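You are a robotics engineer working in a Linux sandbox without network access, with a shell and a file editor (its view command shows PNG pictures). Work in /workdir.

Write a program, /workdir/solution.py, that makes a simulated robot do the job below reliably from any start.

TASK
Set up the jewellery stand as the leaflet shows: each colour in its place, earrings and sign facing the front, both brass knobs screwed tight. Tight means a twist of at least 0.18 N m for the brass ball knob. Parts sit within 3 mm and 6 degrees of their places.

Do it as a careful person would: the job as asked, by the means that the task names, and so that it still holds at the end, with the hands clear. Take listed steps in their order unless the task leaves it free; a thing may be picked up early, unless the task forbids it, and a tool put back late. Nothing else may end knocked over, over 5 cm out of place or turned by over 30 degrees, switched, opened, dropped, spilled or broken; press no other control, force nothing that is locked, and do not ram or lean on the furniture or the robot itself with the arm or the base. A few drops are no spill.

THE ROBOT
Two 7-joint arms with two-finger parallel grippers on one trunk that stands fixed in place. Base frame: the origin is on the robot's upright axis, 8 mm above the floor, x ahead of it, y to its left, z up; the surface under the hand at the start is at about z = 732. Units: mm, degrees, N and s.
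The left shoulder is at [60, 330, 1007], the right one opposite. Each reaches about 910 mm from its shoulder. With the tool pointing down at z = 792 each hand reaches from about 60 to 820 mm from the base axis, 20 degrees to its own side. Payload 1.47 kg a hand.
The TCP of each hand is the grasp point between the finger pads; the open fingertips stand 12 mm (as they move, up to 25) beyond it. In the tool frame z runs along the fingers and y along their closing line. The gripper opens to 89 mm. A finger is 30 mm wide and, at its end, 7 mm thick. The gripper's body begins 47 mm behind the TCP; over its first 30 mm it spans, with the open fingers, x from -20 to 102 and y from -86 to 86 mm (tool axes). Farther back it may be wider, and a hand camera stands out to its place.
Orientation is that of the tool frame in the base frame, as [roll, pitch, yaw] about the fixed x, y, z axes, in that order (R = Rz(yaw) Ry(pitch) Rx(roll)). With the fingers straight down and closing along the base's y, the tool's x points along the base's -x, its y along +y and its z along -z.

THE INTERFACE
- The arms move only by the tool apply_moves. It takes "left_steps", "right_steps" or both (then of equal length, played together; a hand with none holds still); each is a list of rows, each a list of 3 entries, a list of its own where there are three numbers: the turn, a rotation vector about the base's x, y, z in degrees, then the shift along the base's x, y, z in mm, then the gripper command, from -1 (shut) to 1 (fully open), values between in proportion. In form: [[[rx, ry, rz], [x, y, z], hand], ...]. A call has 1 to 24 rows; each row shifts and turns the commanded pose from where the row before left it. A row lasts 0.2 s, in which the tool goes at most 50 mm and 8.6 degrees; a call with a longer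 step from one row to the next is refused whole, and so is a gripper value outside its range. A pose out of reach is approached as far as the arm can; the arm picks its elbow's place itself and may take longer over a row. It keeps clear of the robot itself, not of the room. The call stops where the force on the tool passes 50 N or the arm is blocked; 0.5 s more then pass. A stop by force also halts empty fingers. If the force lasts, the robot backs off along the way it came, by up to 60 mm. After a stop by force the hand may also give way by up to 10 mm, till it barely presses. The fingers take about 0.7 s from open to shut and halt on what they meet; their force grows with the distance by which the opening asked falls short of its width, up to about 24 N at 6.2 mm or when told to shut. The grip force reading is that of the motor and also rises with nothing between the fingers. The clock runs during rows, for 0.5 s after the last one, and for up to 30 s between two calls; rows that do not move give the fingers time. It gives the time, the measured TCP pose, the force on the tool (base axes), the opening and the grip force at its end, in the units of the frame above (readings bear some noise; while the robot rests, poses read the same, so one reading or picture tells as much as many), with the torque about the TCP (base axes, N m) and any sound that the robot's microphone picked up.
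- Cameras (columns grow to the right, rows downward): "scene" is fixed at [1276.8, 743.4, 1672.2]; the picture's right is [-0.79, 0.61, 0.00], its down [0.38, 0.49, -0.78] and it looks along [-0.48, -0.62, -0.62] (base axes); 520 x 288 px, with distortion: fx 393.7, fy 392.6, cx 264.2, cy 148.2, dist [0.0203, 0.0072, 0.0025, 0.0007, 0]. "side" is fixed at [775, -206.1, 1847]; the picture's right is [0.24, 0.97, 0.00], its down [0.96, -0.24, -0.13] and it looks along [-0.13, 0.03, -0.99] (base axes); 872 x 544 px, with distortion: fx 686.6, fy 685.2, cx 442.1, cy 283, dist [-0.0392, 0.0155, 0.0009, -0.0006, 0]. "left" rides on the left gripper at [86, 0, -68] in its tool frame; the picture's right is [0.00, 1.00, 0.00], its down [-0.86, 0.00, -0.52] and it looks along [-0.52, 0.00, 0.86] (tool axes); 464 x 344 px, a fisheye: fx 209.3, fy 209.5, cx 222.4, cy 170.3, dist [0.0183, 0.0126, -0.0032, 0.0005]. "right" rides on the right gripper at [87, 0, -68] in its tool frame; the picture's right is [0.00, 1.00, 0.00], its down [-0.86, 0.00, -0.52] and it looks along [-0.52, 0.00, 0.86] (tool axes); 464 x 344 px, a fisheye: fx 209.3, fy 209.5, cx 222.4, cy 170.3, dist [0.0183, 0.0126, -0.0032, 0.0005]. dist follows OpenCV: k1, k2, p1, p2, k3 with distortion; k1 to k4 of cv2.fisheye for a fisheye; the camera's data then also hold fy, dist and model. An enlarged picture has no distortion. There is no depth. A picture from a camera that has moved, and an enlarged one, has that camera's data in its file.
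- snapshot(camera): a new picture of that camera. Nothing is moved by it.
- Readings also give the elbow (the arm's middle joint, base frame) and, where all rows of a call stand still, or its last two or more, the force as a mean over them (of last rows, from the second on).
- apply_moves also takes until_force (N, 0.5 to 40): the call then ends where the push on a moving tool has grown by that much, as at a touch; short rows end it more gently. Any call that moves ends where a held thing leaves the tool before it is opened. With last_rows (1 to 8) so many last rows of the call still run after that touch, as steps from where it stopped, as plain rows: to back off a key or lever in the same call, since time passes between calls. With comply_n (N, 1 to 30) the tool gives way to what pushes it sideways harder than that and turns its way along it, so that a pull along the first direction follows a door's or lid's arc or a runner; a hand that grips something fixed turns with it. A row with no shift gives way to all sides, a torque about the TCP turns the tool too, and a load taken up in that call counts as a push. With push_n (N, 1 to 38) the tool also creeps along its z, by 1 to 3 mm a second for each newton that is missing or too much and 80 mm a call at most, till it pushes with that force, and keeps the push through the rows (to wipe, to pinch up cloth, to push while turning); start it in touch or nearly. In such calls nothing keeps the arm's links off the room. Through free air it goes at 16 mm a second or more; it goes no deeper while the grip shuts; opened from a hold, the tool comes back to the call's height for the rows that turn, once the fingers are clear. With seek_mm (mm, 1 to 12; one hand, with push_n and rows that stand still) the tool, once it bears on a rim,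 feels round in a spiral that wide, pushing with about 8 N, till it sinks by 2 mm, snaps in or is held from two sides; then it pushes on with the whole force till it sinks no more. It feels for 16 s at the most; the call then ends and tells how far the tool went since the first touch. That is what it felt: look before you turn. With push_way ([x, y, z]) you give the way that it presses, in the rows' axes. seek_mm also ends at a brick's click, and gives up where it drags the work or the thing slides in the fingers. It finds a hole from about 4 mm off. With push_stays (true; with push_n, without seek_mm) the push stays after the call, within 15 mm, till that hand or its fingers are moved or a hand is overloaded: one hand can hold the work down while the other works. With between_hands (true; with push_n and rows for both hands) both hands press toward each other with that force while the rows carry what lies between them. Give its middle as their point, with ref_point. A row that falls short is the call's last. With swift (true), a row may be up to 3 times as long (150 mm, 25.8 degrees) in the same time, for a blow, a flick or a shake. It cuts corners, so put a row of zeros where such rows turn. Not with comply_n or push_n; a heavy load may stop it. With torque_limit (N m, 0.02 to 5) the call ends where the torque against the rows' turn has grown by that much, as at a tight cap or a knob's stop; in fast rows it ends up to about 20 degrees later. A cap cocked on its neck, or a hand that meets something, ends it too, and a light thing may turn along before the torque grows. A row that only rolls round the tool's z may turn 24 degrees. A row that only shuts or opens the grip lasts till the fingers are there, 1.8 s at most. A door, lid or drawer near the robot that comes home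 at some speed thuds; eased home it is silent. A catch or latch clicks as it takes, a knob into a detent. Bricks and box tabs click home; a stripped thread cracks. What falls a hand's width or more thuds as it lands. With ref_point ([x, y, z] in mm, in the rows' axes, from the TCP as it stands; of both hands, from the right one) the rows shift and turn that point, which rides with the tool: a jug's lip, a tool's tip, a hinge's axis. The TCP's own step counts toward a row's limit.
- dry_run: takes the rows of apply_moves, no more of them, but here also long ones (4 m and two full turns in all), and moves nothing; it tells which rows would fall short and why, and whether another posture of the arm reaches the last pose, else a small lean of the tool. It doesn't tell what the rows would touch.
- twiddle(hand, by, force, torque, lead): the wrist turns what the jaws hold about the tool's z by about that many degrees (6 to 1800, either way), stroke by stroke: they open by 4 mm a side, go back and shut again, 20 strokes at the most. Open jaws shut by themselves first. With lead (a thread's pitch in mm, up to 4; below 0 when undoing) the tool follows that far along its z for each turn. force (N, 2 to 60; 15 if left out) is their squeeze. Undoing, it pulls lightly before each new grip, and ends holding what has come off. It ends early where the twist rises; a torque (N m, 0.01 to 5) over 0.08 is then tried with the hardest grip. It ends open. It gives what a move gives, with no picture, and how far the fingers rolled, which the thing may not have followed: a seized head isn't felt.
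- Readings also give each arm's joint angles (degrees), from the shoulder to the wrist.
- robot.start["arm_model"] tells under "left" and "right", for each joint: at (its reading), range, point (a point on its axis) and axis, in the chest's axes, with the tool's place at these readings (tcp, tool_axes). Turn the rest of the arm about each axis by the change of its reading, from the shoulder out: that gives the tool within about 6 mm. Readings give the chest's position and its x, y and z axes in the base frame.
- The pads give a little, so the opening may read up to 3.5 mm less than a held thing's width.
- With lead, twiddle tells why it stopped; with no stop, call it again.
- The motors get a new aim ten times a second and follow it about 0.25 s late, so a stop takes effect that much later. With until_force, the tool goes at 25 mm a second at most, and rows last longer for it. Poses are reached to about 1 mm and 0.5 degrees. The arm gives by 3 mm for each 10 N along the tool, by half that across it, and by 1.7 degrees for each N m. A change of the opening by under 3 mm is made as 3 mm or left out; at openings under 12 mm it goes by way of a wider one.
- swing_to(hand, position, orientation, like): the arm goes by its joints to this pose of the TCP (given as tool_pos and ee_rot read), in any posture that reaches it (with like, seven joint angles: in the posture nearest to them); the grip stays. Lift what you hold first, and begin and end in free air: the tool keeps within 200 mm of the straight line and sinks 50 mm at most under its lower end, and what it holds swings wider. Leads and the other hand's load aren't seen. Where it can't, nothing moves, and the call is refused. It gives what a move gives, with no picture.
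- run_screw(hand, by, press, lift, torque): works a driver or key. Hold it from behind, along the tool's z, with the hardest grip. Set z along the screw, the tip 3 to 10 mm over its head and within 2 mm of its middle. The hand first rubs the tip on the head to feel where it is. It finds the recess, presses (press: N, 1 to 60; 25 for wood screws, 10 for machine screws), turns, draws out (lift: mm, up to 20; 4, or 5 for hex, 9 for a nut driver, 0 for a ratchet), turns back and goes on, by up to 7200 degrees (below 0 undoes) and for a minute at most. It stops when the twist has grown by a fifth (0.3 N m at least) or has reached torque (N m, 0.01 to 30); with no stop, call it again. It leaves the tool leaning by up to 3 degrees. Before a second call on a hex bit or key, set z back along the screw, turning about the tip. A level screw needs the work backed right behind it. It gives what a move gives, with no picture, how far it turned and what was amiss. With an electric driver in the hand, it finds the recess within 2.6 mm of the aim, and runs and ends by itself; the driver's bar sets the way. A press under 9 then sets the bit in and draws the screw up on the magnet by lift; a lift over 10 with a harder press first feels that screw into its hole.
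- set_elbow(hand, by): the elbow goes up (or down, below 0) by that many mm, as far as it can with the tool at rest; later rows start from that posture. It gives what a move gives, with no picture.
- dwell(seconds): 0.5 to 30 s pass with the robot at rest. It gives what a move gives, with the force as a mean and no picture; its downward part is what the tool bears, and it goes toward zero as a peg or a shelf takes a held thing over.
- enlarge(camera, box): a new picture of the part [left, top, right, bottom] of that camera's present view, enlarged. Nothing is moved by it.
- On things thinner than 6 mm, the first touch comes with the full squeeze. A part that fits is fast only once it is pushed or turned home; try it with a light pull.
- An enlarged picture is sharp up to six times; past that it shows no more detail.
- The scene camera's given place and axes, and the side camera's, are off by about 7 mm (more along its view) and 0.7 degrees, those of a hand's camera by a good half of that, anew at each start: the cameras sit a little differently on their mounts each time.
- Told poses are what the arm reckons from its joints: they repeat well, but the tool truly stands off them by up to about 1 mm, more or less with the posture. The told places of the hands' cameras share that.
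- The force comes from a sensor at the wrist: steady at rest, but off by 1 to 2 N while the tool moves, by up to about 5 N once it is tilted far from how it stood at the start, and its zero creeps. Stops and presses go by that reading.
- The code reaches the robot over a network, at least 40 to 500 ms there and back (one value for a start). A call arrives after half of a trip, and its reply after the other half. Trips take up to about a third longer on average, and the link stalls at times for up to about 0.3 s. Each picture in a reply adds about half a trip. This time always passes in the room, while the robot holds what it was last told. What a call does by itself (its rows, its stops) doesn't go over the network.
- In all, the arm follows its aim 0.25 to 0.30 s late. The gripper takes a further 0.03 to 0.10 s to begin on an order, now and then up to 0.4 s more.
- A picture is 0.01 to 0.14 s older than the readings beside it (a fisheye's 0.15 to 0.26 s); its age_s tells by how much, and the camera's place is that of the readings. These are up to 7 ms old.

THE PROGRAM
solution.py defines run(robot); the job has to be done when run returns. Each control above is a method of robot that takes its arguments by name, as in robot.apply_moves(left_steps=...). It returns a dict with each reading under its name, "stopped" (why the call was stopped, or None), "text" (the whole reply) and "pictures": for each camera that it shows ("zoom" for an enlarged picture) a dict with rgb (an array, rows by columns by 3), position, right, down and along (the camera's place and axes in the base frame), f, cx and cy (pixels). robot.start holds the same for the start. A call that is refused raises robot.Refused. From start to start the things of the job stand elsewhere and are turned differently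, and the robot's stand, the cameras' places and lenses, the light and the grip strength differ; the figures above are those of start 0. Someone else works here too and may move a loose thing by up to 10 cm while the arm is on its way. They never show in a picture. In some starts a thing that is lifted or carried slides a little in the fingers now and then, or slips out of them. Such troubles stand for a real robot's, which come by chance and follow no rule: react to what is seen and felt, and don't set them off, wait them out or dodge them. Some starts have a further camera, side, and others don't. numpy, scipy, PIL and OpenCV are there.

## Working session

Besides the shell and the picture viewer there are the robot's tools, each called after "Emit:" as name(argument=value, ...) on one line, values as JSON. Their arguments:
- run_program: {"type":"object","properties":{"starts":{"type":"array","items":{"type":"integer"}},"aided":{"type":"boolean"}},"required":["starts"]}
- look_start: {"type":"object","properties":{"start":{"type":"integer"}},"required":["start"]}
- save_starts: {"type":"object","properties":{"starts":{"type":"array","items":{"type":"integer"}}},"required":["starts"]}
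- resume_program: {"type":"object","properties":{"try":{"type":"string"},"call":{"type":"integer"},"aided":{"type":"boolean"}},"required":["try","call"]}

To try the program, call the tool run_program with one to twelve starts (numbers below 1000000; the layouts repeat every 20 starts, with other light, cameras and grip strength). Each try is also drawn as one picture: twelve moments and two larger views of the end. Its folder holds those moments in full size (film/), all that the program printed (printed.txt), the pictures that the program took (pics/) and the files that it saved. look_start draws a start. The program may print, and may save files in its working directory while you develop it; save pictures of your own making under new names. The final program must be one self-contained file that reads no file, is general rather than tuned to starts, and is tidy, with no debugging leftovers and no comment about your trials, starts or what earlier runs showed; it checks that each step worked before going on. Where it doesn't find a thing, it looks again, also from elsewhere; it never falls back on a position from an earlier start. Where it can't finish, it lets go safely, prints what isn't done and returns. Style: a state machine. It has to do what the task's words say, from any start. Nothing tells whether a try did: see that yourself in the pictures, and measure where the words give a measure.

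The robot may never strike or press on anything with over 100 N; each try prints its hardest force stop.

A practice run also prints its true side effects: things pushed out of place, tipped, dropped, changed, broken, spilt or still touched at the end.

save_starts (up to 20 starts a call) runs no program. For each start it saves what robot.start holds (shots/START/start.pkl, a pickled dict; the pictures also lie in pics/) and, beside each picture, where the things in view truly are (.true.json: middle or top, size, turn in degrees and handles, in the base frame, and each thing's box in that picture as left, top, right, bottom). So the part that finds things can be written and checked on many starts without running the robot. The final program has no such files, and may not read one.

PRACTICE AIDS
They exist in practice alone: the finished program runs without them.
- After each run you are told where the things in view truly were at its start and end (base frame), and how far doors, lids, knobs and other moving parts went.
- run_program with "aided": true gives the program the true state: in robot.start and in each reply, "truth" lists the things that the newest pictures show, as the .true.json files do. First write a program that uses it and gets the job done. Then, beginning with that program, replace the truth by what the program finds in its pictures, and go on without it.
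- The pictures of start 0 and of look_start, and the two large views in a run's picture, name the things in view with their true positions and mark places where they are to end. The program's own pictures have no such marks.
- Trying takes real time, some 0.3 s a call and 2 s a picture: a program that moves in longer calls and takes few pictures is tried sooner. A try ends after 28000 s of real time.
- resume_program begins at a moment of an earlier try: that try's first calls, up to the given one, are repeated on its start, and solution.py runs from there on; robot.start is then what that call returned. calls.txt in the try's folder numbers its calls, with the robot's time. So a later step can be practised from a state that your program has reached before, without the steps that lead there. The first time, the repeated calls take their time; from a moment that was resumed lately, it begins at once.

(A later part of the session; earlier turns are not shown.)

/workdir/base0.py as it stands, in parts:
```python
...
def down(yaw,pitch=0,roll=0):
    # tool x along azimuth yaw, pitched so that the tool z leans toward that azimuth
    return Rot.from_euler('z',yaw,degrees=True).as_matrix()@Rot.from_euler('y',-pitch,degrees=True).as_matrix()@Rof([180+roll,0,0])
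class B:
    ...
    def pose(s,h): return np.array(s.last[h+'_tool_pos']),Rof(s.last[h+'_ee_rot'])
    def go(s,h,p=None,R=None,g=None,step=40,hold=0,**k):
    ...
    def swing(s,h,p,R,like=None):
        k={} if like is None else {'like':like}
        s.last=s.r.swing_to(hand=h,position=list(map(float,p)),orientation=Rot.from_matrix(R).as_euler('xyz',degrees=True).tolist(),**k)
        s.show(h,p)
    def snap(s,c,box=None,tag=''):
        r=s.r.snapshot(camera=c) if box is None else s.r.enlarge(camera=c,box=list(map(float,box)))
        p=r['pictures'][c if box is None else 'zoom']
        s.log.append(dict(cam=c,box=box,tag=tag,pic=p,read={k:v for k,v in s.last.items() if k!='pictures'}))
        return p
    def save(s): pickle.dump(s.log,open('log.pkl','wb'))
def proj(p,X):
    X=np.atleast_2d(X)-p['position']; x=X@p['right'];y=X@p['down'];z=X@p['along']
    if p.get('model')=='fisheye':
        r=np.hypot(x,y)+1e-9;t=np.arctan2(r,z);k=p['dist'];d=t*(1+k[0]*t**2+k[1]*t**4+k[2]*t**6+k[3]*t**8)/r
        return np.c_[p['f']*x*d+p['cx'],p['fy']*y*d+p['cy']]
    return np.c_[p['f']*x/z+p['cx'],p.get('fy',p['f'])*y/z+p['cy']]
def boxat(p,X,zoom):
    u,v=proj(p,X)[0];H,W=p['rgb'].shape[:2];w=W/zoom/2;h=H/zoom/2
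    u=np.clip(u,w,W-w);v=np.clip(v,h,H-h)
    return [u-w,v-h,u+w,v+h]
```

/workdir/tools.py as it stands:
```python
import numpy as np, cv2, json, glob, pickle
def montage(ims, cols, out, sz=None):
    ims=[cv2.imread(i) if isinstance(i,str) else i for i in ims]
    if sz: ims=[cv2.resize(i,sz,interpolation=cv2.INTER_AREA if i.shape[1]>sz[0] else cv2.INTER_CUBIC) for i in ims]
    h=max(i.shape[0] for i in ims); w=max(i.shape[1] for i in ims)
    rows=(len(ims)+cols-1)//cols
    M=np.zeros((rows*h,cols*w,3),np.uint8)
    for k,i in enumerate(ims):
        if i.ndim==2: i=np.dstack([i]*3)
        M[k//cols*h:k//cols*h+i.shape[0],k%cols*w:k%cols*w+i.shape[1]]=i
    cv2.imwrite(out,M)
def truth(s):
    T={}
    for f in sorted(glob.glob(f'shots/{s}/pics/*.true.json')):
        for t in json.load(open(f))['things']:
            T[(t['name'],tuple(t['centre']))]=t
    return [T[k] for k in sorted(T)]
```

View /workdir/v/a.png

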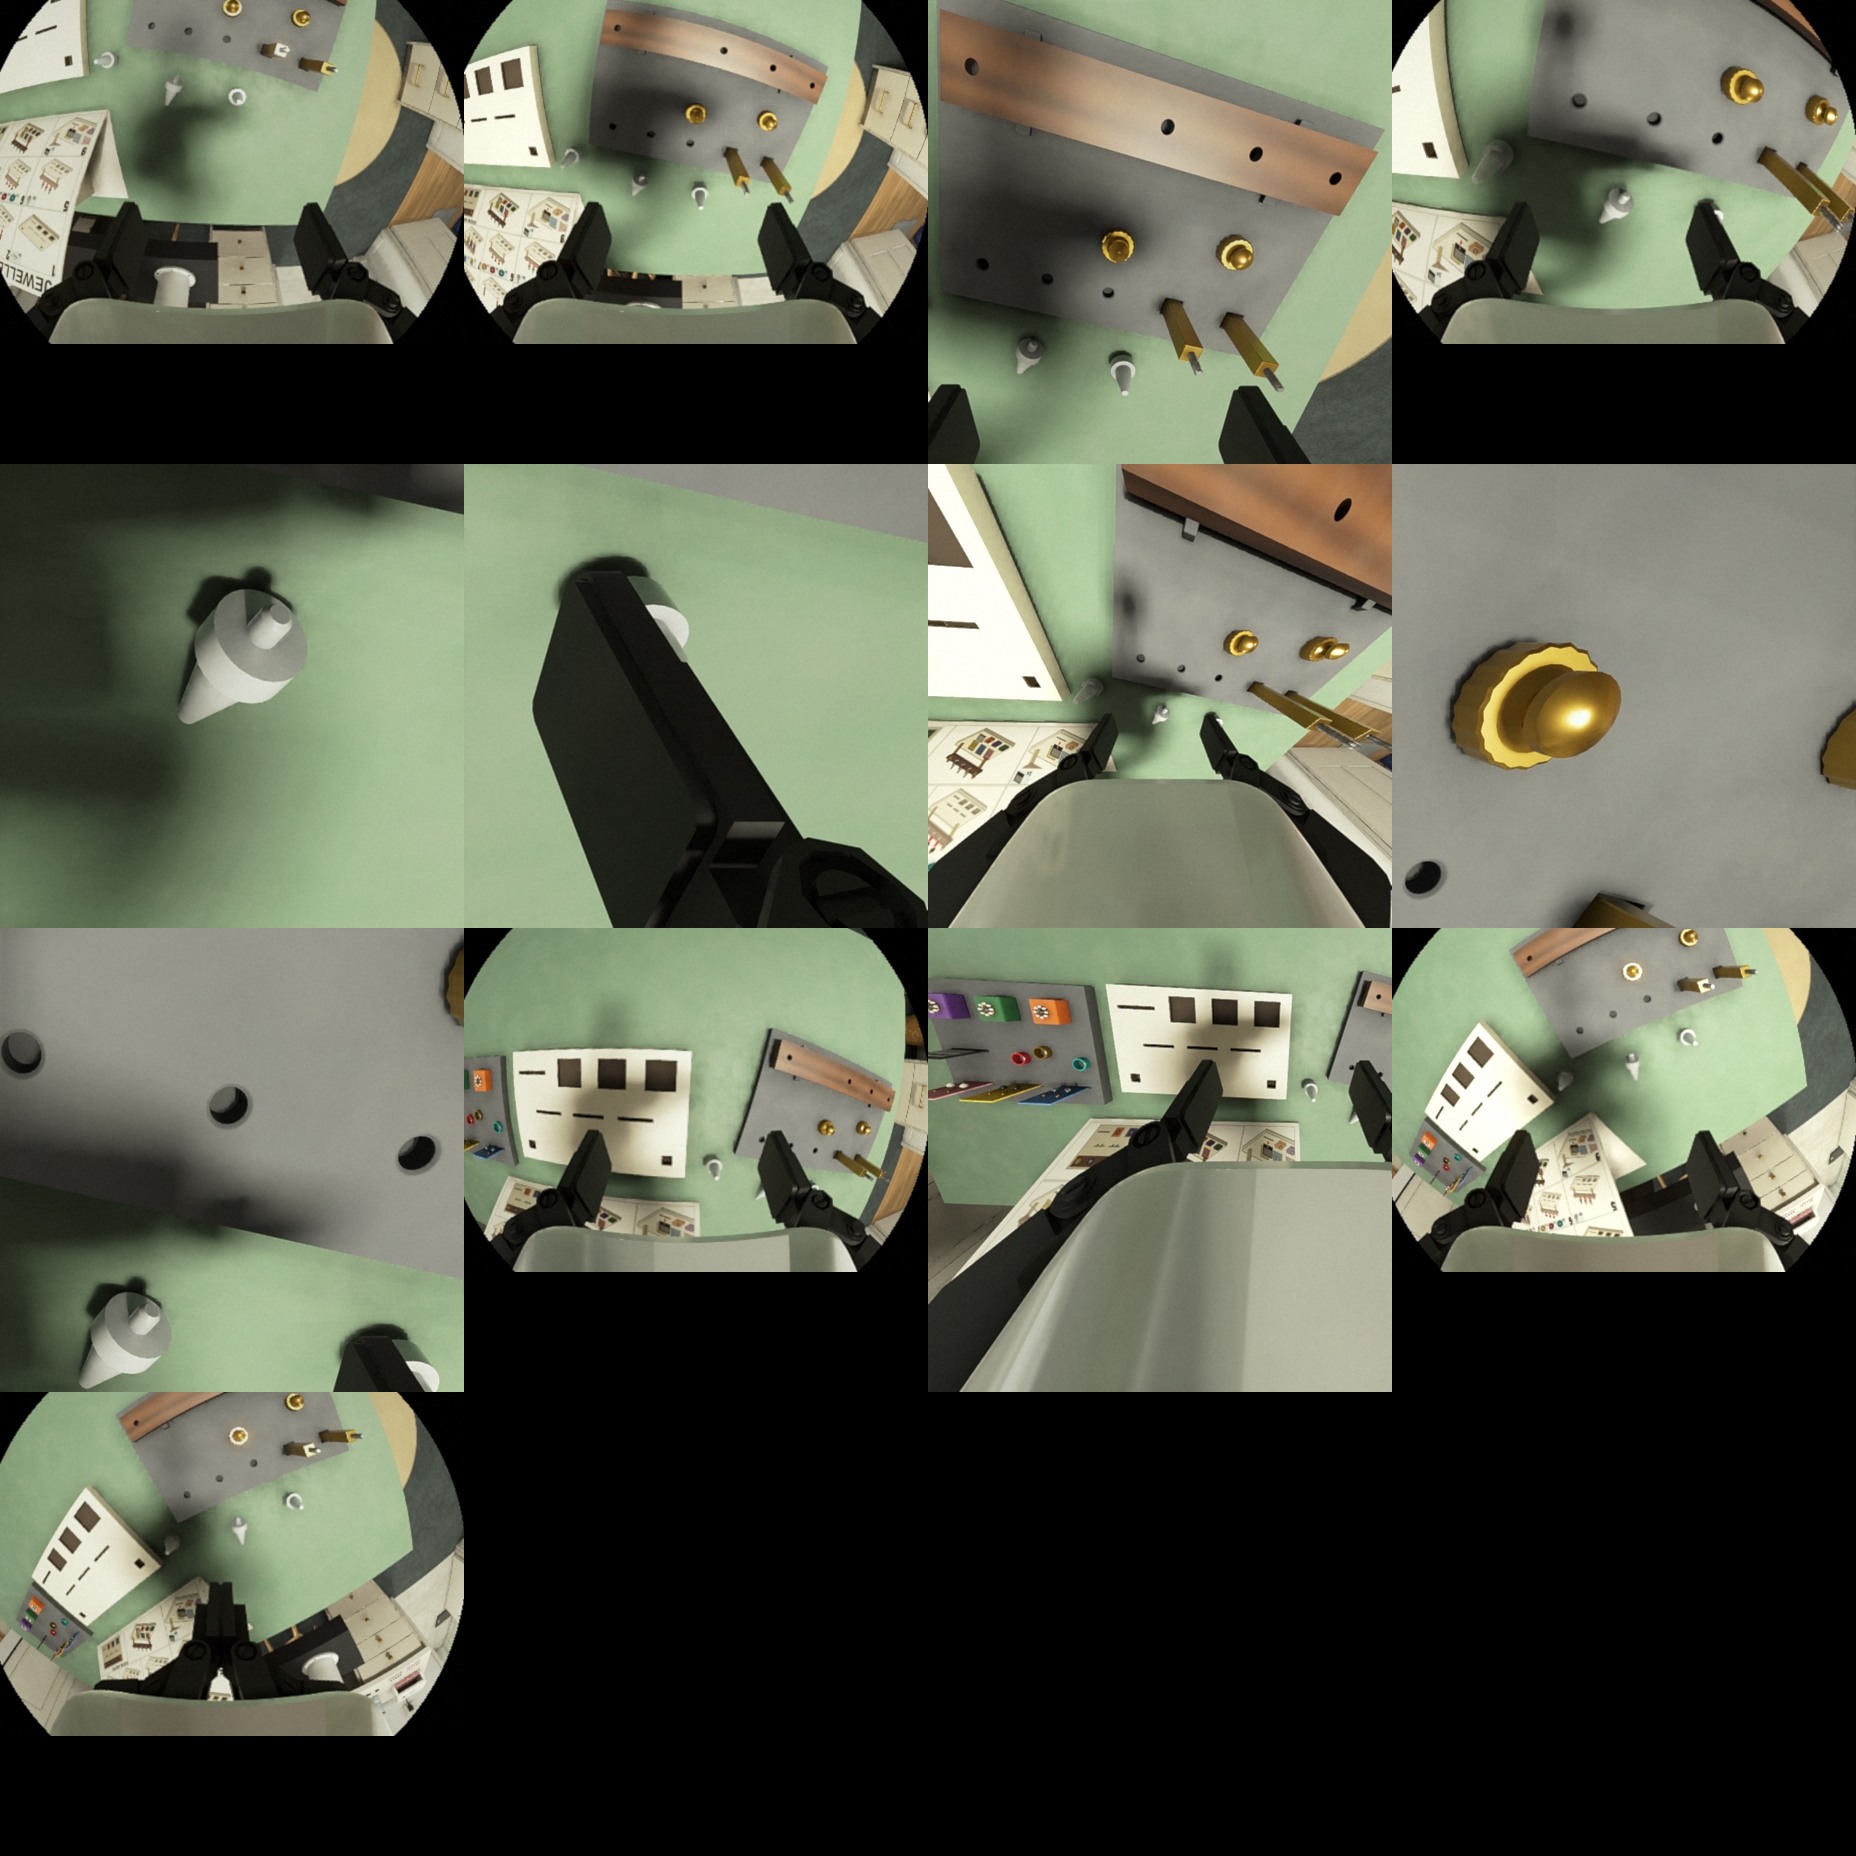

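View /workdir/v/b.png

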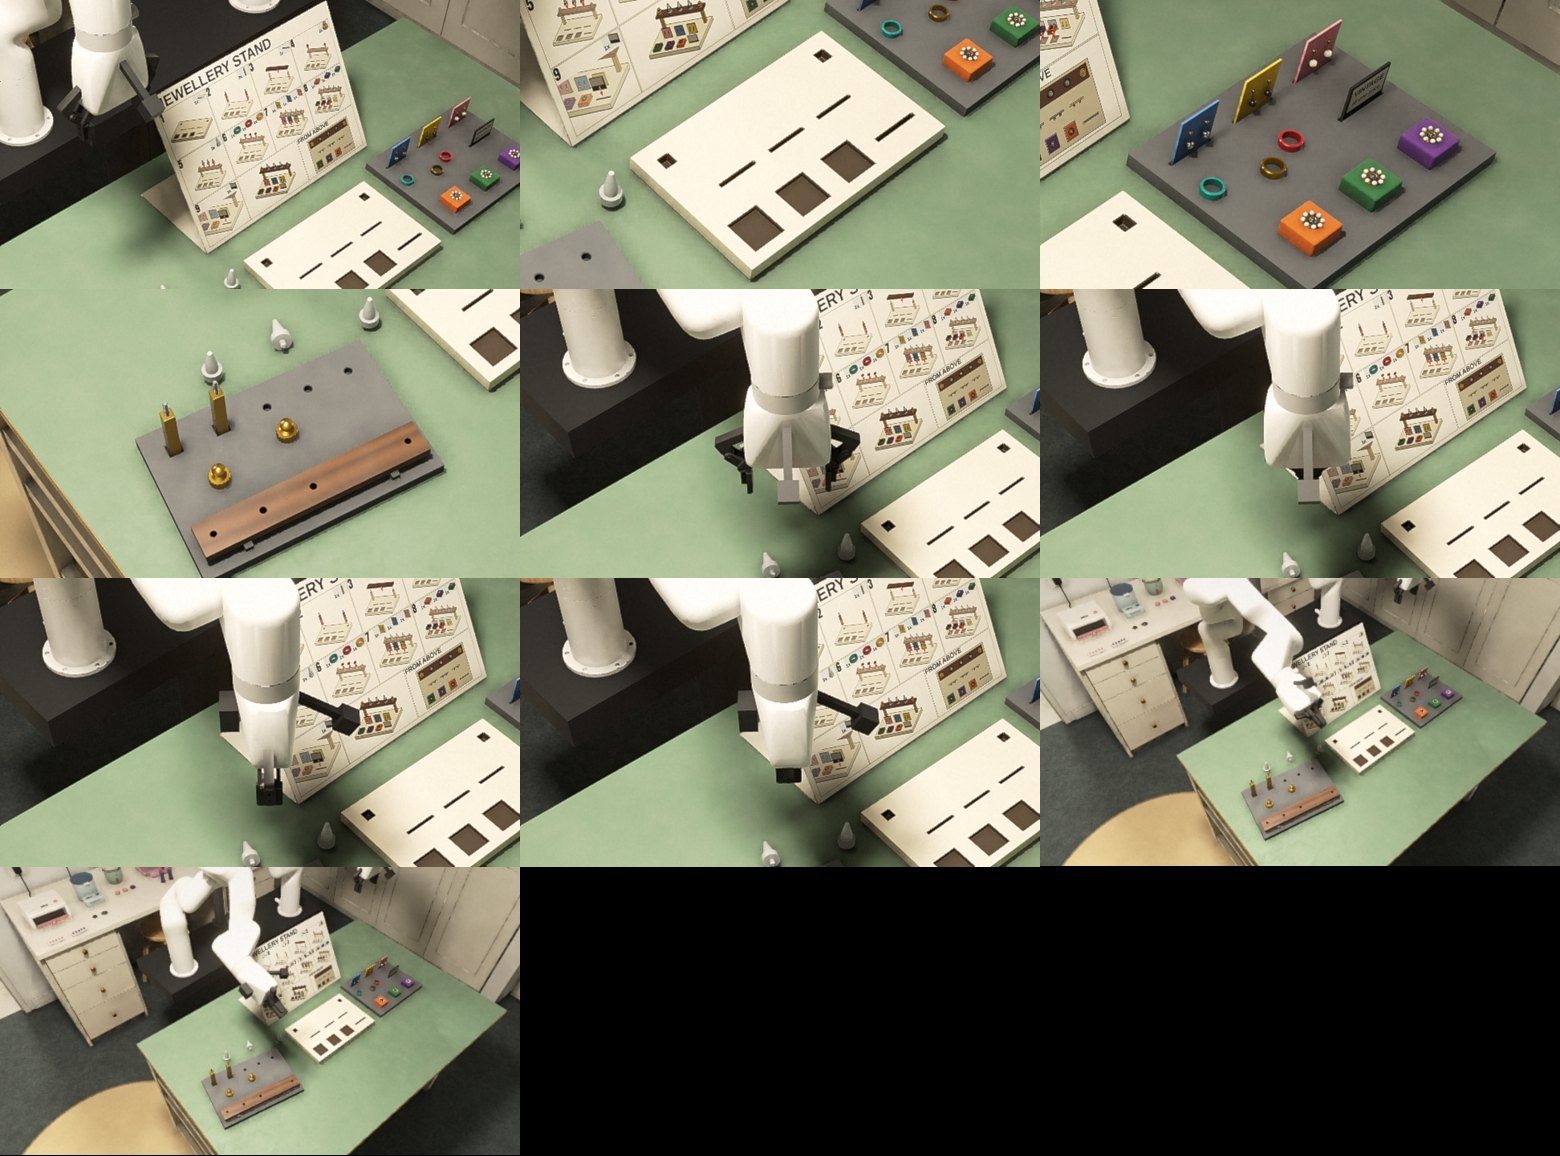

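View /workdir/v/c.png

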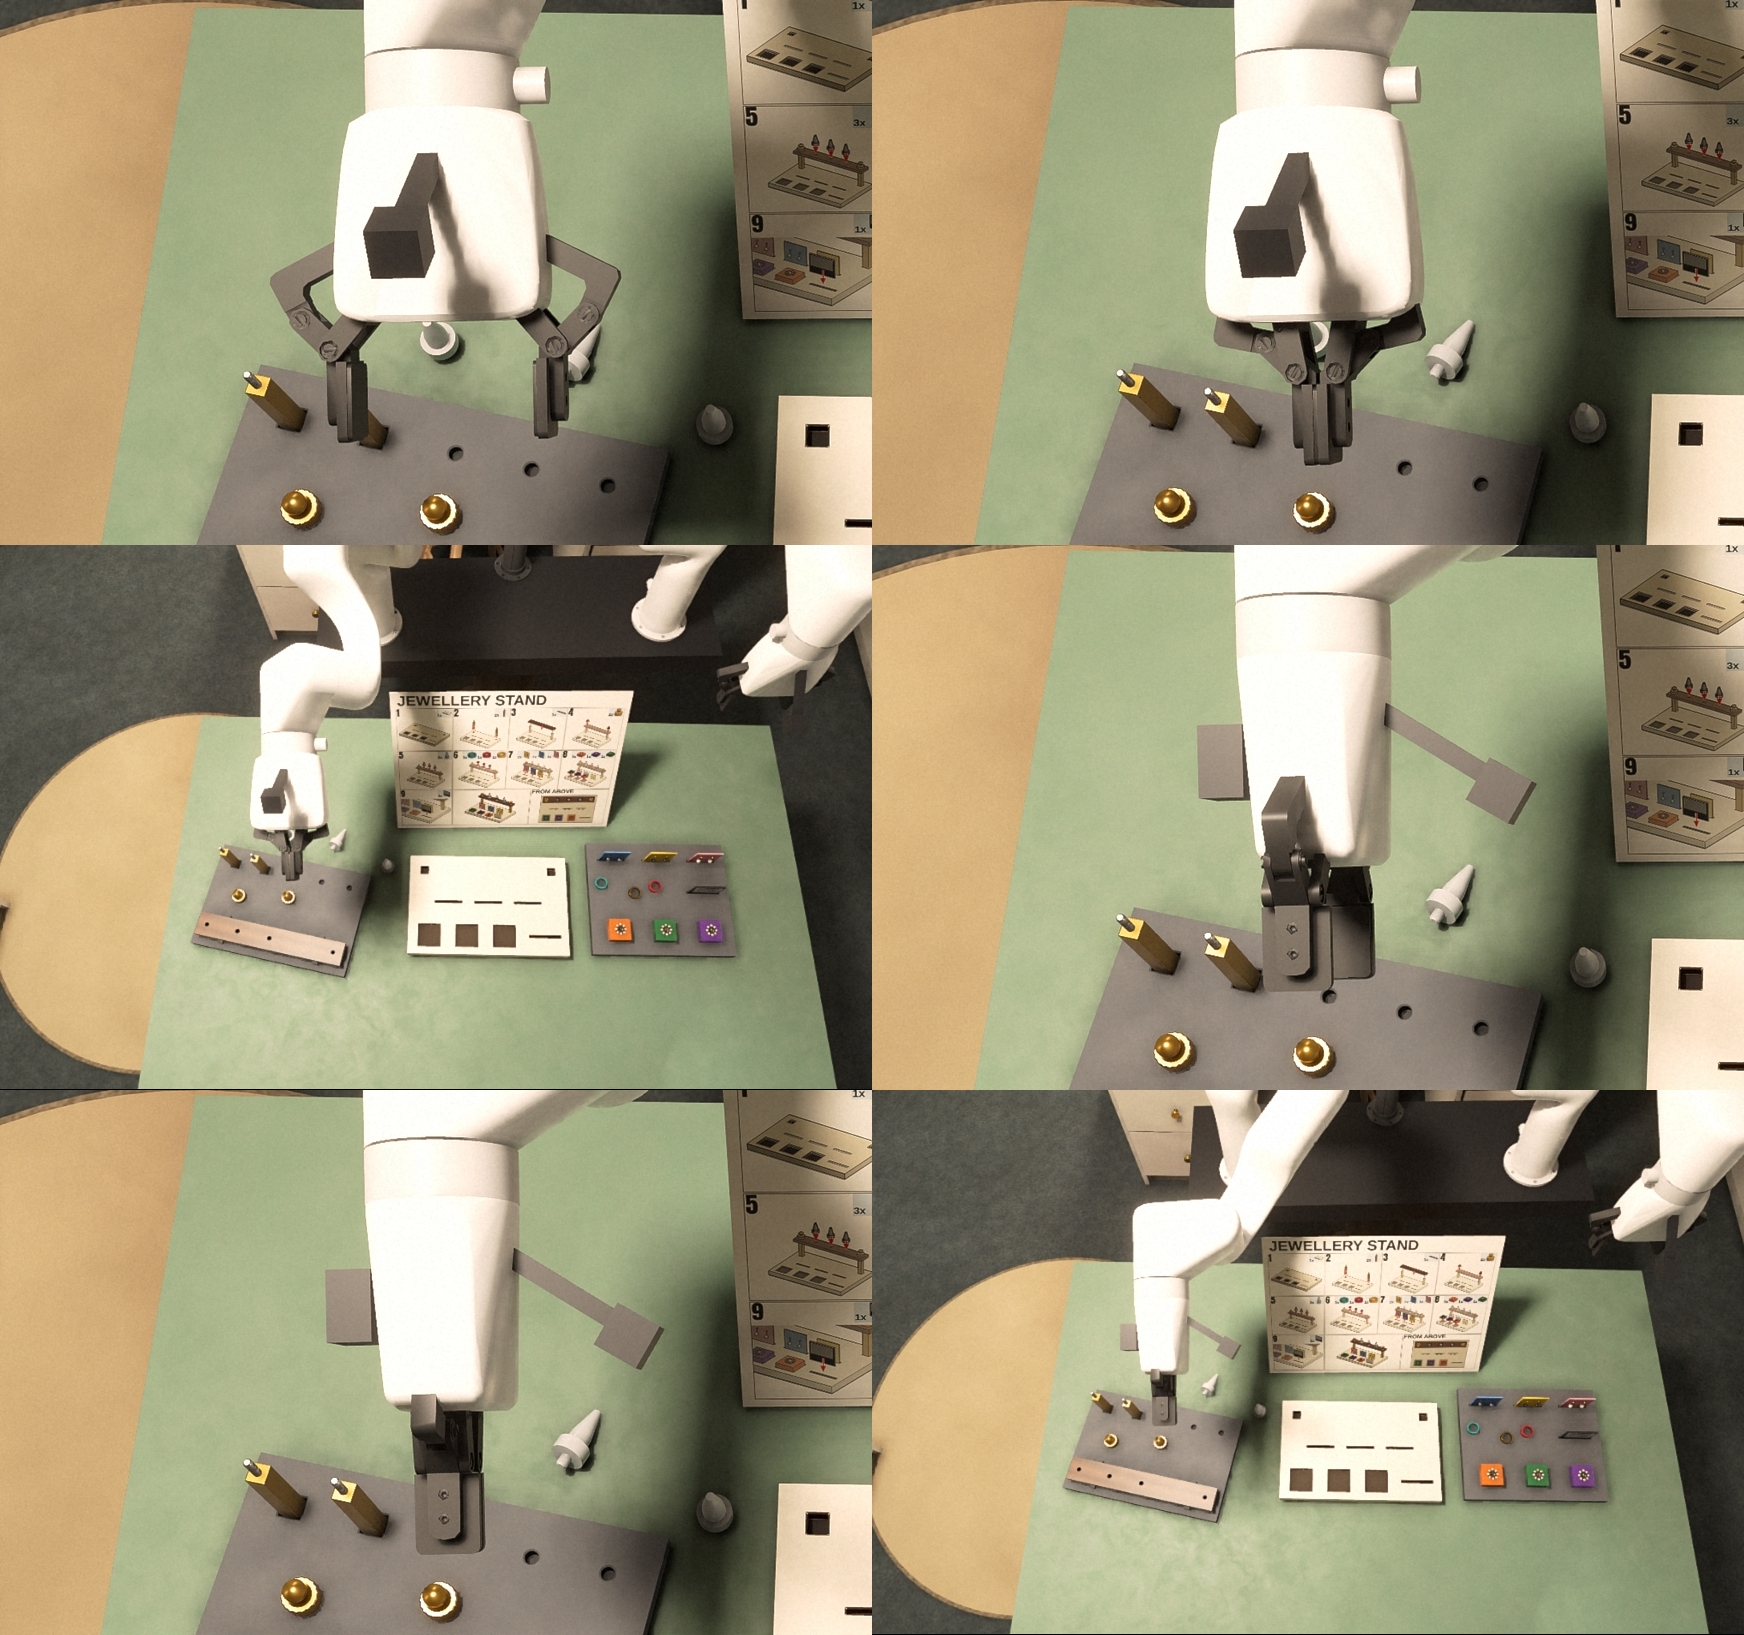

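```bash
cd /workdir; cat >> tools.py <<'E'
from scipy.spatial.transform import Rotation as Rot
from scipy.optimize import least_squares
def loadpic(f):
    p=json.load(open(f.replace('.png','.json')))
    p={k:(np.array(v) if isinstance(v,list) else v) for k,v in p.items()}
    p['rgb']=cv2.imread(f)[:,:,::-1].copy(); return p
def pproj(p,X):
    X=np.atleast_2d(X)-p['position'];z=X@p['along']
    return np.c_[p['f']*(X@p['right'])/z+p['cx'],p.get('fy',p['f'])*(X@p['down'])/z+p['cy']]
def pray(p,uv):
    uv=np.atleast_2d(uv).astype(float)
    return np.outer((uv[:,0]-p['cx'])/p['f'],p['right'])+np.outer((uv[:,1]-p['cy'])/p.get('fy',p['f']),p['down'])+p['along']
def pback(p,uv,z):
    d=pray(p,uv);return p['position']+d*((z-p['position'][2])/d[:,2])[:,None]
def tri(obs):
    A=np.zeros((3,3));b=np.zeros(3)
    for p,uv in obs:
        d=pray(p,uv)[0];d/=np.linalg.norm(d);M=np.eye(3)-np.outer(d,d);A+=M;b+=M@p['position']
    return np.linalg.solve(A,b)
E
cat > m1.py <<'E'
from tools import *
np.set_printoptions(precision=2,suppress=True,linewidth=150)
p=loadpic('runs/003_start2/pics/007_zoom.png')
g=p['rgb'].astype(np.float32)
big=cv2.resize(g,None,fx=4,fy=4,interpolation=cv2.INTER_CUBIC)
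m=(big[:,:,2]>205).astype(np.uint8)
cs,h=cv2.findContours(m,cv2.RETR_EXTERNAL,cv2.CHAIN_APPROX_NONE)
c=max(cs,key=cv2.contourArea);q=cv2.approxPolyDP(c,40,True)[:,0].astype(float);q=(q+.5)/4-.5;print(q)
# local: x front, y to robot's left
ctr=q.mean(0);loc=np.array([[95*np.sign(a[1]-ctr[1]),150*np.sign(a[0]-ctr[0])] for a in q])
H=cv2.getPerspectiveTransform(q.astype('f4'),loc.astype('f4'))
m=(big[:,:,1]>160).astype(np.uint8)
cs,h=cv2.findContours(m,cv2.RETR_CCOMP,cv2.CHAIN_APPROX_NONE)
for c,hh in zip(cs,h[0]):
    if hh[3]>=0 and cv2.contourArea(c)>8000:
        w=cv2.perspectiveTransform((c.astype('f4')+.5)/4-.5,H)[:,0]
        lo,hi=np.percentile(w,[1.5,98.5],axis=0);print((lo+hi)/2,hi-lo)
Rp=Rot.from_euler('z',-2,degrees=True).as_matrix();P=np.array([734,-105,742.])
W=np.c_[loc,[24]*4]@Rp.T+P
def fix(p,W,q):
    def mod(p,x):
        R=Rot.from_rotvec(x[:3]).as_matrix();o=dict(p)
        for k in('right','down','along'):o[k]=R@p[k]
        o['position']=p['position']+x[3:];return o
    r=least_squares(lambda x:np.r_[(pproj(mod(p,x),W)-q).ravel(),x[:3]/.012,x[3:]/7],np.zeros(6));print(r.x,r.fun)
    return lambda p:mod(p,r.x)
fs=fix(p,W,q)
L=pickle.load(open('runs/004_start2/log.pkl','rb'))
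sc=L[2]['pic']
W2=np.array([[-95,-150,24],[-95,150,24],[95,150,24],[95,-150,24]])@Rp.T+P
fc=fix(sc,W2,np.array([[630-520,157],[822-520,31],[945-520,124],[751-520,269]]))
lf=fs(loadpic('runs/003_start2/pics/002_zoom.png'));lc=fc(L[0]['pic'])
lo=lambda X:(X-P)@Rp
print('leaf bottom',lo(pback(lf,[[43,505],[755,501]],742+3)))
print('top right',lo(tri([(lf,[848,38]),(lc,[328,2])])),'bot left',lo(tri([(lf,[43,505]),(lc,[208,251])])))
z=tri([(lf,[848,38]),(lc,[328,2])])[2];print(lo(pback(lf,[[15,43]],z)),'foot',lo(pback(lc,[[140,193]],744)))
tr=fs(loadpic('runs/003_start2/pics/008_zoom.png'))
Rt=Rot.from_euler('z',-14,degrees=True).as_matrix()
c=pback(tr,[[230,639-545],[699,737-545],[614,1063-545],[119,953-545]],758);T=c.mean(0);T[2]=742;print(T);lt=lambda X:(X-T)@Rt
print('trayR',lt(c));print('holes',lt(pback(tr,[[452,741-545],[539,759-545],[626,777-545]],758)))
print('posts,bridge',lt(np.array([[639,-594,800],[653,-535,800],[791,-512,772]])))
print('bridge holes',lt(pback(tr,[[171,894-545],[269,916-545],[371,939-545],[574,983-545]],778)))
print('bridge corners',lt(pback(tr,[[152,855-545],[616,953-545],[597,1027-545],[130,922-545]],778)))
tr=fs(loadpic('runs/003_start2/pics/009_zoom.png'))
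c=pback(tr,[[996-872,578-545],[1563-872,588-545],[1632-872,1052-545],[1025-872,1043-545]],758);T=c.mean(0);T[2]=742;print(T);lt=lambda X:(X-T)@Rp
print('trayL',lt(c));print(lt(np.array([[654,141,779],[658,229,779],[662,317,779],[791,138,769],[795,223,769],[798,308,769]])))
print('sign slot',lt(pback(tr,[[1416-872,784-545],[1558-872,788-545]],758)))
sc=fc(L[3]['pic'])
print('sign top',lt(tri([(tr,[1451-872,761-545]),(sc,[1345-1040,90])])),lt(tri([(tr,[1583-872,763-545]),(sc,[1389-1040,62])])))
E
python3 m1.py
```

```text
[[ 77.12  47.38]
 [ 61.12 489.38]
 [796.12 502.12]
 [772.12  58.88]]
[ 60.2  106.13] [ 6.77 61.81]
[60.18 29.94] [43.6 43.6]
[ 60.14 -40.22] [43.63 43.45]
[  60.1  -110.38] [43.58 43.5 ]
[-3.99 75.09] [ 6.15 53.64]
[-4.03 -0.  ] [ 6.15 53.71]
[ -4.02 -75.18] [ 6.22 53.75]
[-66.21 122.31] [17.25 17.14]
[ -66.19 -122.23] [17.03 17.14]
[-100.98   71.39] [ 11.36 150.56]
[ 0.    0.    0.01  2.9  -1.23  8.37] [-0.05 -0.09 -0.11  0.17  0.11  0.07  0.03 -0.16  0.1   0.01  0.76  0.41 -0.18  1.2 ]
[-0.01  0.    0.    6.18 -3.06  3.35] [-0.35 -0.26 -0.95 -1.28  0.46  1.34  0.77  0.18 -0.45  0.36  0.31  0.88 -0.44  0.48]
leaf bottom [[-160.46 -179.91    3.  ]
 [-170.37  243.18    3.  ]]
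top right [-318.12  238.45  263.29] bot left [-156.4  -179.01   13.29]
[[-311.49 -183.51  263.29]] foot [[-354.17 -182.6     2.  ]]
[ 733.27 -496.38  742.  ]
trayR [[ -97.67 -152.24   16.  ]
 [-102.04  148.67   16.  ]
 [  97.71  152.28   16.  ]
 [ 102.01 -148.71   16.  ]]
holes [[-65.69   2.41  16.  ]
 [-66.71  57.46  16.  ]
 [-67.73 112.16  16.  ]]
posts,bridge [[ -67.85 -117.53   58.  ]
 [ -68.54  -56.89   58.  ]
 [  59.79   -1.19   30.  ]]
bridge holes [[  64.5  -123.03   36.  ]
 [  63.91  -62.95   36.  ]
 [  63.36   -0.89   36.  ]
 [  61.31  120.86   36.  ]]
bridge corners [[  45.11 -142.09   36.  ]
 [  39.29  139.6    36.  ]
 [  82.35  140.73   36.  ]
 [  85.37 -140.41   36.  ]]
[726.02 226.73 742.  ]
trayL [[-110.3  -134.84   16.  ]
 [-109.94  135.41   16.  ]
 [ 109.79  135.39   16.  ]
 [ 110.45 -135.96   16.  ]]
[[-68.99 -88.2   37.  ]
 [-68.06  -0.11  37.  ]
 [-67.13  87.98  37.  ]
 [ 68.03 -86.41  27.  ]
 [ 69.07  -1.32  27.  ]
 [ 69.1   83.73  27.  ]]
sign slot [[-12.25  53.62  16.  ]
 [-11.47 119.28  16.  ]]
sign top [-16.44  57.85  47.1 ] [-13.8  116.03  51.57]
```

```bash
cd /workdir; cat > m2.py <<'E'
from tools import *
import re
np.set_printoptions(precision=1,suppress=True,linewidth=150)
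S=pickle.load(open('shots/2/start.pkl','rb'))
def fk(h,q):
    m=S['arm_model'][h];R=np.eye(3);t=np.zeros(3);P=[];A=[]
    for i in range(7):
        p=np.array(m['point'][i]);a=np.array(m['axis'][i]);a/=np.linalg.norm(a)
        P.append(R@p+t);A.append(R@a)
        r=Rot.from_rotvec(a*(q[i]-m['at'][i]),degrees=True).as_matrix()
        t=R@(p-r@p)+t;R=R@r
    c=np.array([0,0,1006.8])
    return R@np.array(m['tcp'])+t+c,R@np.array(m['tool_axes']).T,np.array(P)+c,np.array(A)
def step(h,q,p,R):
    for it in range(4):
        p0,R0,P,A=fk(h,q)
        J=np.r_[np.cross(A,p0-P).T/1000,A.T]
        e=np.r_[(p-p0)/1000,Rot.from_matrix(R@R0.T).as_rotvec()]
        q=q+np.degrees(J.T@np.linalg.solve(J@J.T+1e-6*np.eye(6),e))
    return q
cur={h:np.array(S[h+'_joint angles']) for h in('left','right')}
for l in open('runs/004_start2/printed.txt'):
    if l.split()[0] in cur:
        h=l.split()[0];g=re.findall(r'\[([^\]]*)\]',l)
        if len(g)<4: continue
        p=np.array(eval(g[1]));q=np.array(eval(g[3]))
        p0,R0,_,_=fk(h,cur[h]);p1,R1,P,_=fk(h,q)
        w=Rot.from_matrix(R1@R0.T).as_rotvec();x=cur[h]
        for s in np.linspace(0,1,30): x=step(h,x,p0+s*(p1-p0),Rot.from_rotvec(w*s).as_matrix()@R0)
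        print(h,p1-p,q,x-q,fk(h,x)[2][3]-P[3]);cur[h]=q
for h in cur:
    p,R,P,A=fk(h,np.zeros(7));print(h,p,R,P,A,sep='\n')
E
python3 m2.py
```

```text
left [-0.3  0.6 -0.4] [  21.9  -17.2  -18.   108.5   -5.1   87.9 -175.5] [-27.2   0.9  22.2   0.1   6.4  -0.2  -6.1] [ -1.1 -36.4   1.3]
right [-0.5  0.2  0.3] [-22.  -15.3   9.9 107.2   2.5  87.9 167.5] [ 0.8  0.  -0.7  0.  -0.2 -0.   0.2] [-0.2 -1.   0. ]
left [ 0.2  0.4 -0.7] [  5.7  -6.9  -1.7 102.8  -0.2  84.1   4. ] [  37.6   -1.8  -34.3   -0.1   -4.9    0.2 -355.8] [ 2.5 24.1 -1.1]
right [-0.   0.2  0.1] [ -6.6  -6.   -2.2 101.7  -0.3  84.3  -8.8] [-30.8  -0.7  28.6  -0.    3.2   0.1 357.3] [ 2.7 15.5 -0.4]
right [-0.  -0.1 -0.1] [-10.2   8.4  -5.9 101.4   0.9  70.4 -16.2] [-0.1 -0.   0.1  0.  -0.  -0.   0. ] [-0.  -0.1  0. ]
right [0.  0.7 0.2] [ -9.7  40.   -4.3  62.8   2.8  77.4 -13.6] [ 0.  0. -0. -0.  0.  0. -0.] [ 0.  0. -0.]
right [-0.2 -0.3  0.3] [-1.6 30.4 -5.5 98.9  3.5 50.9 -8.5] [-1.9 -0.1  2.2  0.  -1.5 -0.   0.9] [-0.5 -4.4  0.2]
right [-0.   0.8  0. ] [ 4.9 36.3 -3.5 61.   2.  82.9  1.8] [ 0.2  0.  -0.3 -0.   0.2  0.  -0.1] [-0.   0.4 -0. ]
right [ 0.2 -0.2 -0.2] [ 9.8 33.3 -3.7 80.2 -0.2 46.8  7. ] [ 0.  0. -0.  0.  0. -0. -0.] [-0.   0.1 -0. ]
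right [ 0.4  0.4 -0.5] [-2.3 23.6 -5.9 80.6  2.5 75.4 -8.3] [ 0.1  0.  -0.2 -0.   0.1  0.  -0. ] [ 0.   0.2 -0. ]
right [ 0.5  0.4 -0.2] [  1.8  24.3 -11.2  80.    4.8  76.1  30.4] [ 0.2  0.  -0.2 -0.   0.1  0.  -0.1] [ 0.   0.3 -0. ]
right [-0.1  0.2  0.7] [  1.9  24.5 -11.3  79.4   4.5  76.7  30.5] [-0. -0.  0.  0. -0. -0.  0.] [-0. -0.  0.]
right [0.1 0.8 0.1] [ -7.9  24.5   1.6  78.9  -0.6  77.  -56.3] [ 0.2 -0.  -0.2  0.   0.1 -0.  -0.1] [0.  0.3 0. ]
right [-0.2  0.4 -0. ] [ -8.   23.6   1.6  80.5  -0.6  75.6 -56.3] [ 0. -0. -0.  0.  0. -0. -0.] [0. 0. 0.]
right [-0.  -0.3 -0.6] [ -12.6   15.7   13.    93.9  130.9   -1.9 -134.4] [-1.3  0.1  1.4 -0.3  1.  -0.3 -1.3] [ 0.3 -1.8 -0.3]
right [ 0.1 -0.  -0.3] [ -12.9   15.6   13.    94.3  130.9   -0.8 -134.2] [-0.1  0.   0.1 -0.   0.  -0.  -0.1] [ 0.  -0.1 -0. ]
right [ 0.2  0.  -0. ] [  62.4   46.   -86.3  105.8  121.9   35.8 -175.1] [-55.8 -31.1  77.6  -8.8   1.1 -32.6 -36.3] [ -19.6 -158.1   68.7]
right [ 0.   0.  -0.2] [  62.6   46.2  -86.4  106.   122.6   35.7 -175.8] [-0. -0.  0. -0. -0. -0. -0.] [-0. -0.  0.]
left
[ -40.8  330.  1889.1]
[[-1. -0.  0.]
 [ 0. -1. -0.]
 [ 0. -0.  1.]]
[[  60.   330.  1006.8]
 [  60.   330.  1006.8]
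 [  60.   329.9 1299.8]
 [ 112.5  330.  1299.8]
 [  35.2  330.  1642.4]
 [  35.2  330.  1642.4]
 [ -40.8  330.  1739.3]]
[[ 0.  0. -1.]
 [ 0.  1.  0.]
 [-0. -0. -1.]
 [ 0.  1.  0.]
 [-0.  0. -1.]
 [ 0.  1.  0.]
 [-0.  0. -1.]]
right
[ -41.2 -329.9 1889.1]
[[-1.  0. -0.]
 [-0. -1.  0.]
 [-0.  0.  1.]]
[[  60.  -330.  1006.8]
 [  60.  -330.  1006.8]
 [  60.  -330.  1299.8]
 [ 112.4 -330.  1299.8]
 [  34.8 -330.  1642.4]
 [  34.8 -330.  1642.4]
 [ -41.1 -329.9 1739.3]]
[[ 0.  0.  1.]
 [-0.  1.  0.]
 [-0. -0.  1.]
 [ 0.  1. -0.]
 [-0. -0.  1.]
 [ 0.  1. -0.]
 [-0.  0.  1.]]
```

```bash
cd /workdir; cat base0.py > solution.py; cat >> solution.py <<'E'
def run(robot):
    b=B(robot); S=robot.start['pictures']; b.show=lambda *a:None
    t=time.time(); print(list(S))
    for h,s in(('left',1),('right',-1)):
        p=b.pose(h)[0]; b.go(h,[p[0],p[1],1130])
        b.swing(h,[480,480*s,1130],down(20*s,10),[0,0,0,100,0,80,0])
    r=robot.snapshot(camera='scene')
    T={(t['name'],tuple(t['centre'])):t for t in robot.start['truth']+r['truth']}; T=list(T.values())
    get=lambda n:[np.array(t['centre']) for t in T if n in t['name']]
    P=get('plinth')[0]; yaw=([t['yaw'] for t in T if 'plinth' in t['name']][0])%180-90; z=P[2]-12; P[2]=z
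    Rp=Rot.from_euler('z',yaw,degrees=True).as_matrix()
    b.snap('scene',boxat(S['scene'],P+Rp@[-205,0,70],4),'leaf')
    b.snap('scene',boxat(S['scene'],P+Rp@[-100,0,80],1.7),'wide')
    def sq(h,X,rad,tag):
        p=dict(b.fish); q,R=b.pose(h); p['position']=q+R@[86,0,-68]; p['right']=R[:,1]; p['down']=R@[-.855,0,-.518]; p['along']=R@[-.518,0,.855]
        u,v=proj(p,X)[0]; w=209*rad/np.linalg.norm(X-p['position']); w=min(w,170)
        u=np.clip(u,w,464-w); v=np.clip(v,w,344-w)
        b.snap(h,[u-w,v-w,u+w,v+w],tag)
    def look(h,X,D,az,pitch):
        R=down(az,pitch); d=R@[-np.sin(np.radians(22)),0,np.cos(np.radians(22))]
        b.go(h,X-D*d-R@[86,0,-68],R,hold=3)
    for h,s in(('left',1),('right',-1)):
        b.go(h,[620,300*s,1090],down(-10*s,20),hold=2); b.fish=b.snap(h,None,'survey')
        b.go(h,g=0.,hold=5); b.snap(h,[162,165,282,285],'fing0'); b.go(h,g=1.,hold=4)
        b.snap(h,[100,100,344,344],'fing1')
        look(h,P+[0,0,24],400,-25*s,35); sq(h,P+[0,0,24],190,'plinth'); b.snap(h,None,'plinthfish')
        b.go(h,[620,P[1]+350*s,1090],down(0,20))
        C=P+Rp@([-10,335,16] if s>0 else [-50,-360,16])
        look(h,C,320,0,22); b.snap(h,None,'area'); sq(h,C,200,'areazoom')
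        for n in (['cone','post'] if s<0 else ['teal','gold']):
            for X in get(n)[:3 if n=='cone' else 1]: sq(h,X,55,n)
        look(h,C,320,-20*s,42); b.snap(h,None,'area2'); sq(h,C,200,'areazoom2')
        for n in (['cone'] if s<0 else ['teal']):
            for X in get(n): sq(h,X,55,n+'2')
        b.go(h,b.pose(h)[0]+[0,0,100]); b.go(h,[480,480*s,1130],down(20*s,10))
    b.log.append(dict(truth=T,start=robot.start))
    print(time.time()-t)
    b.save()
E
```

```text
(no output)
```

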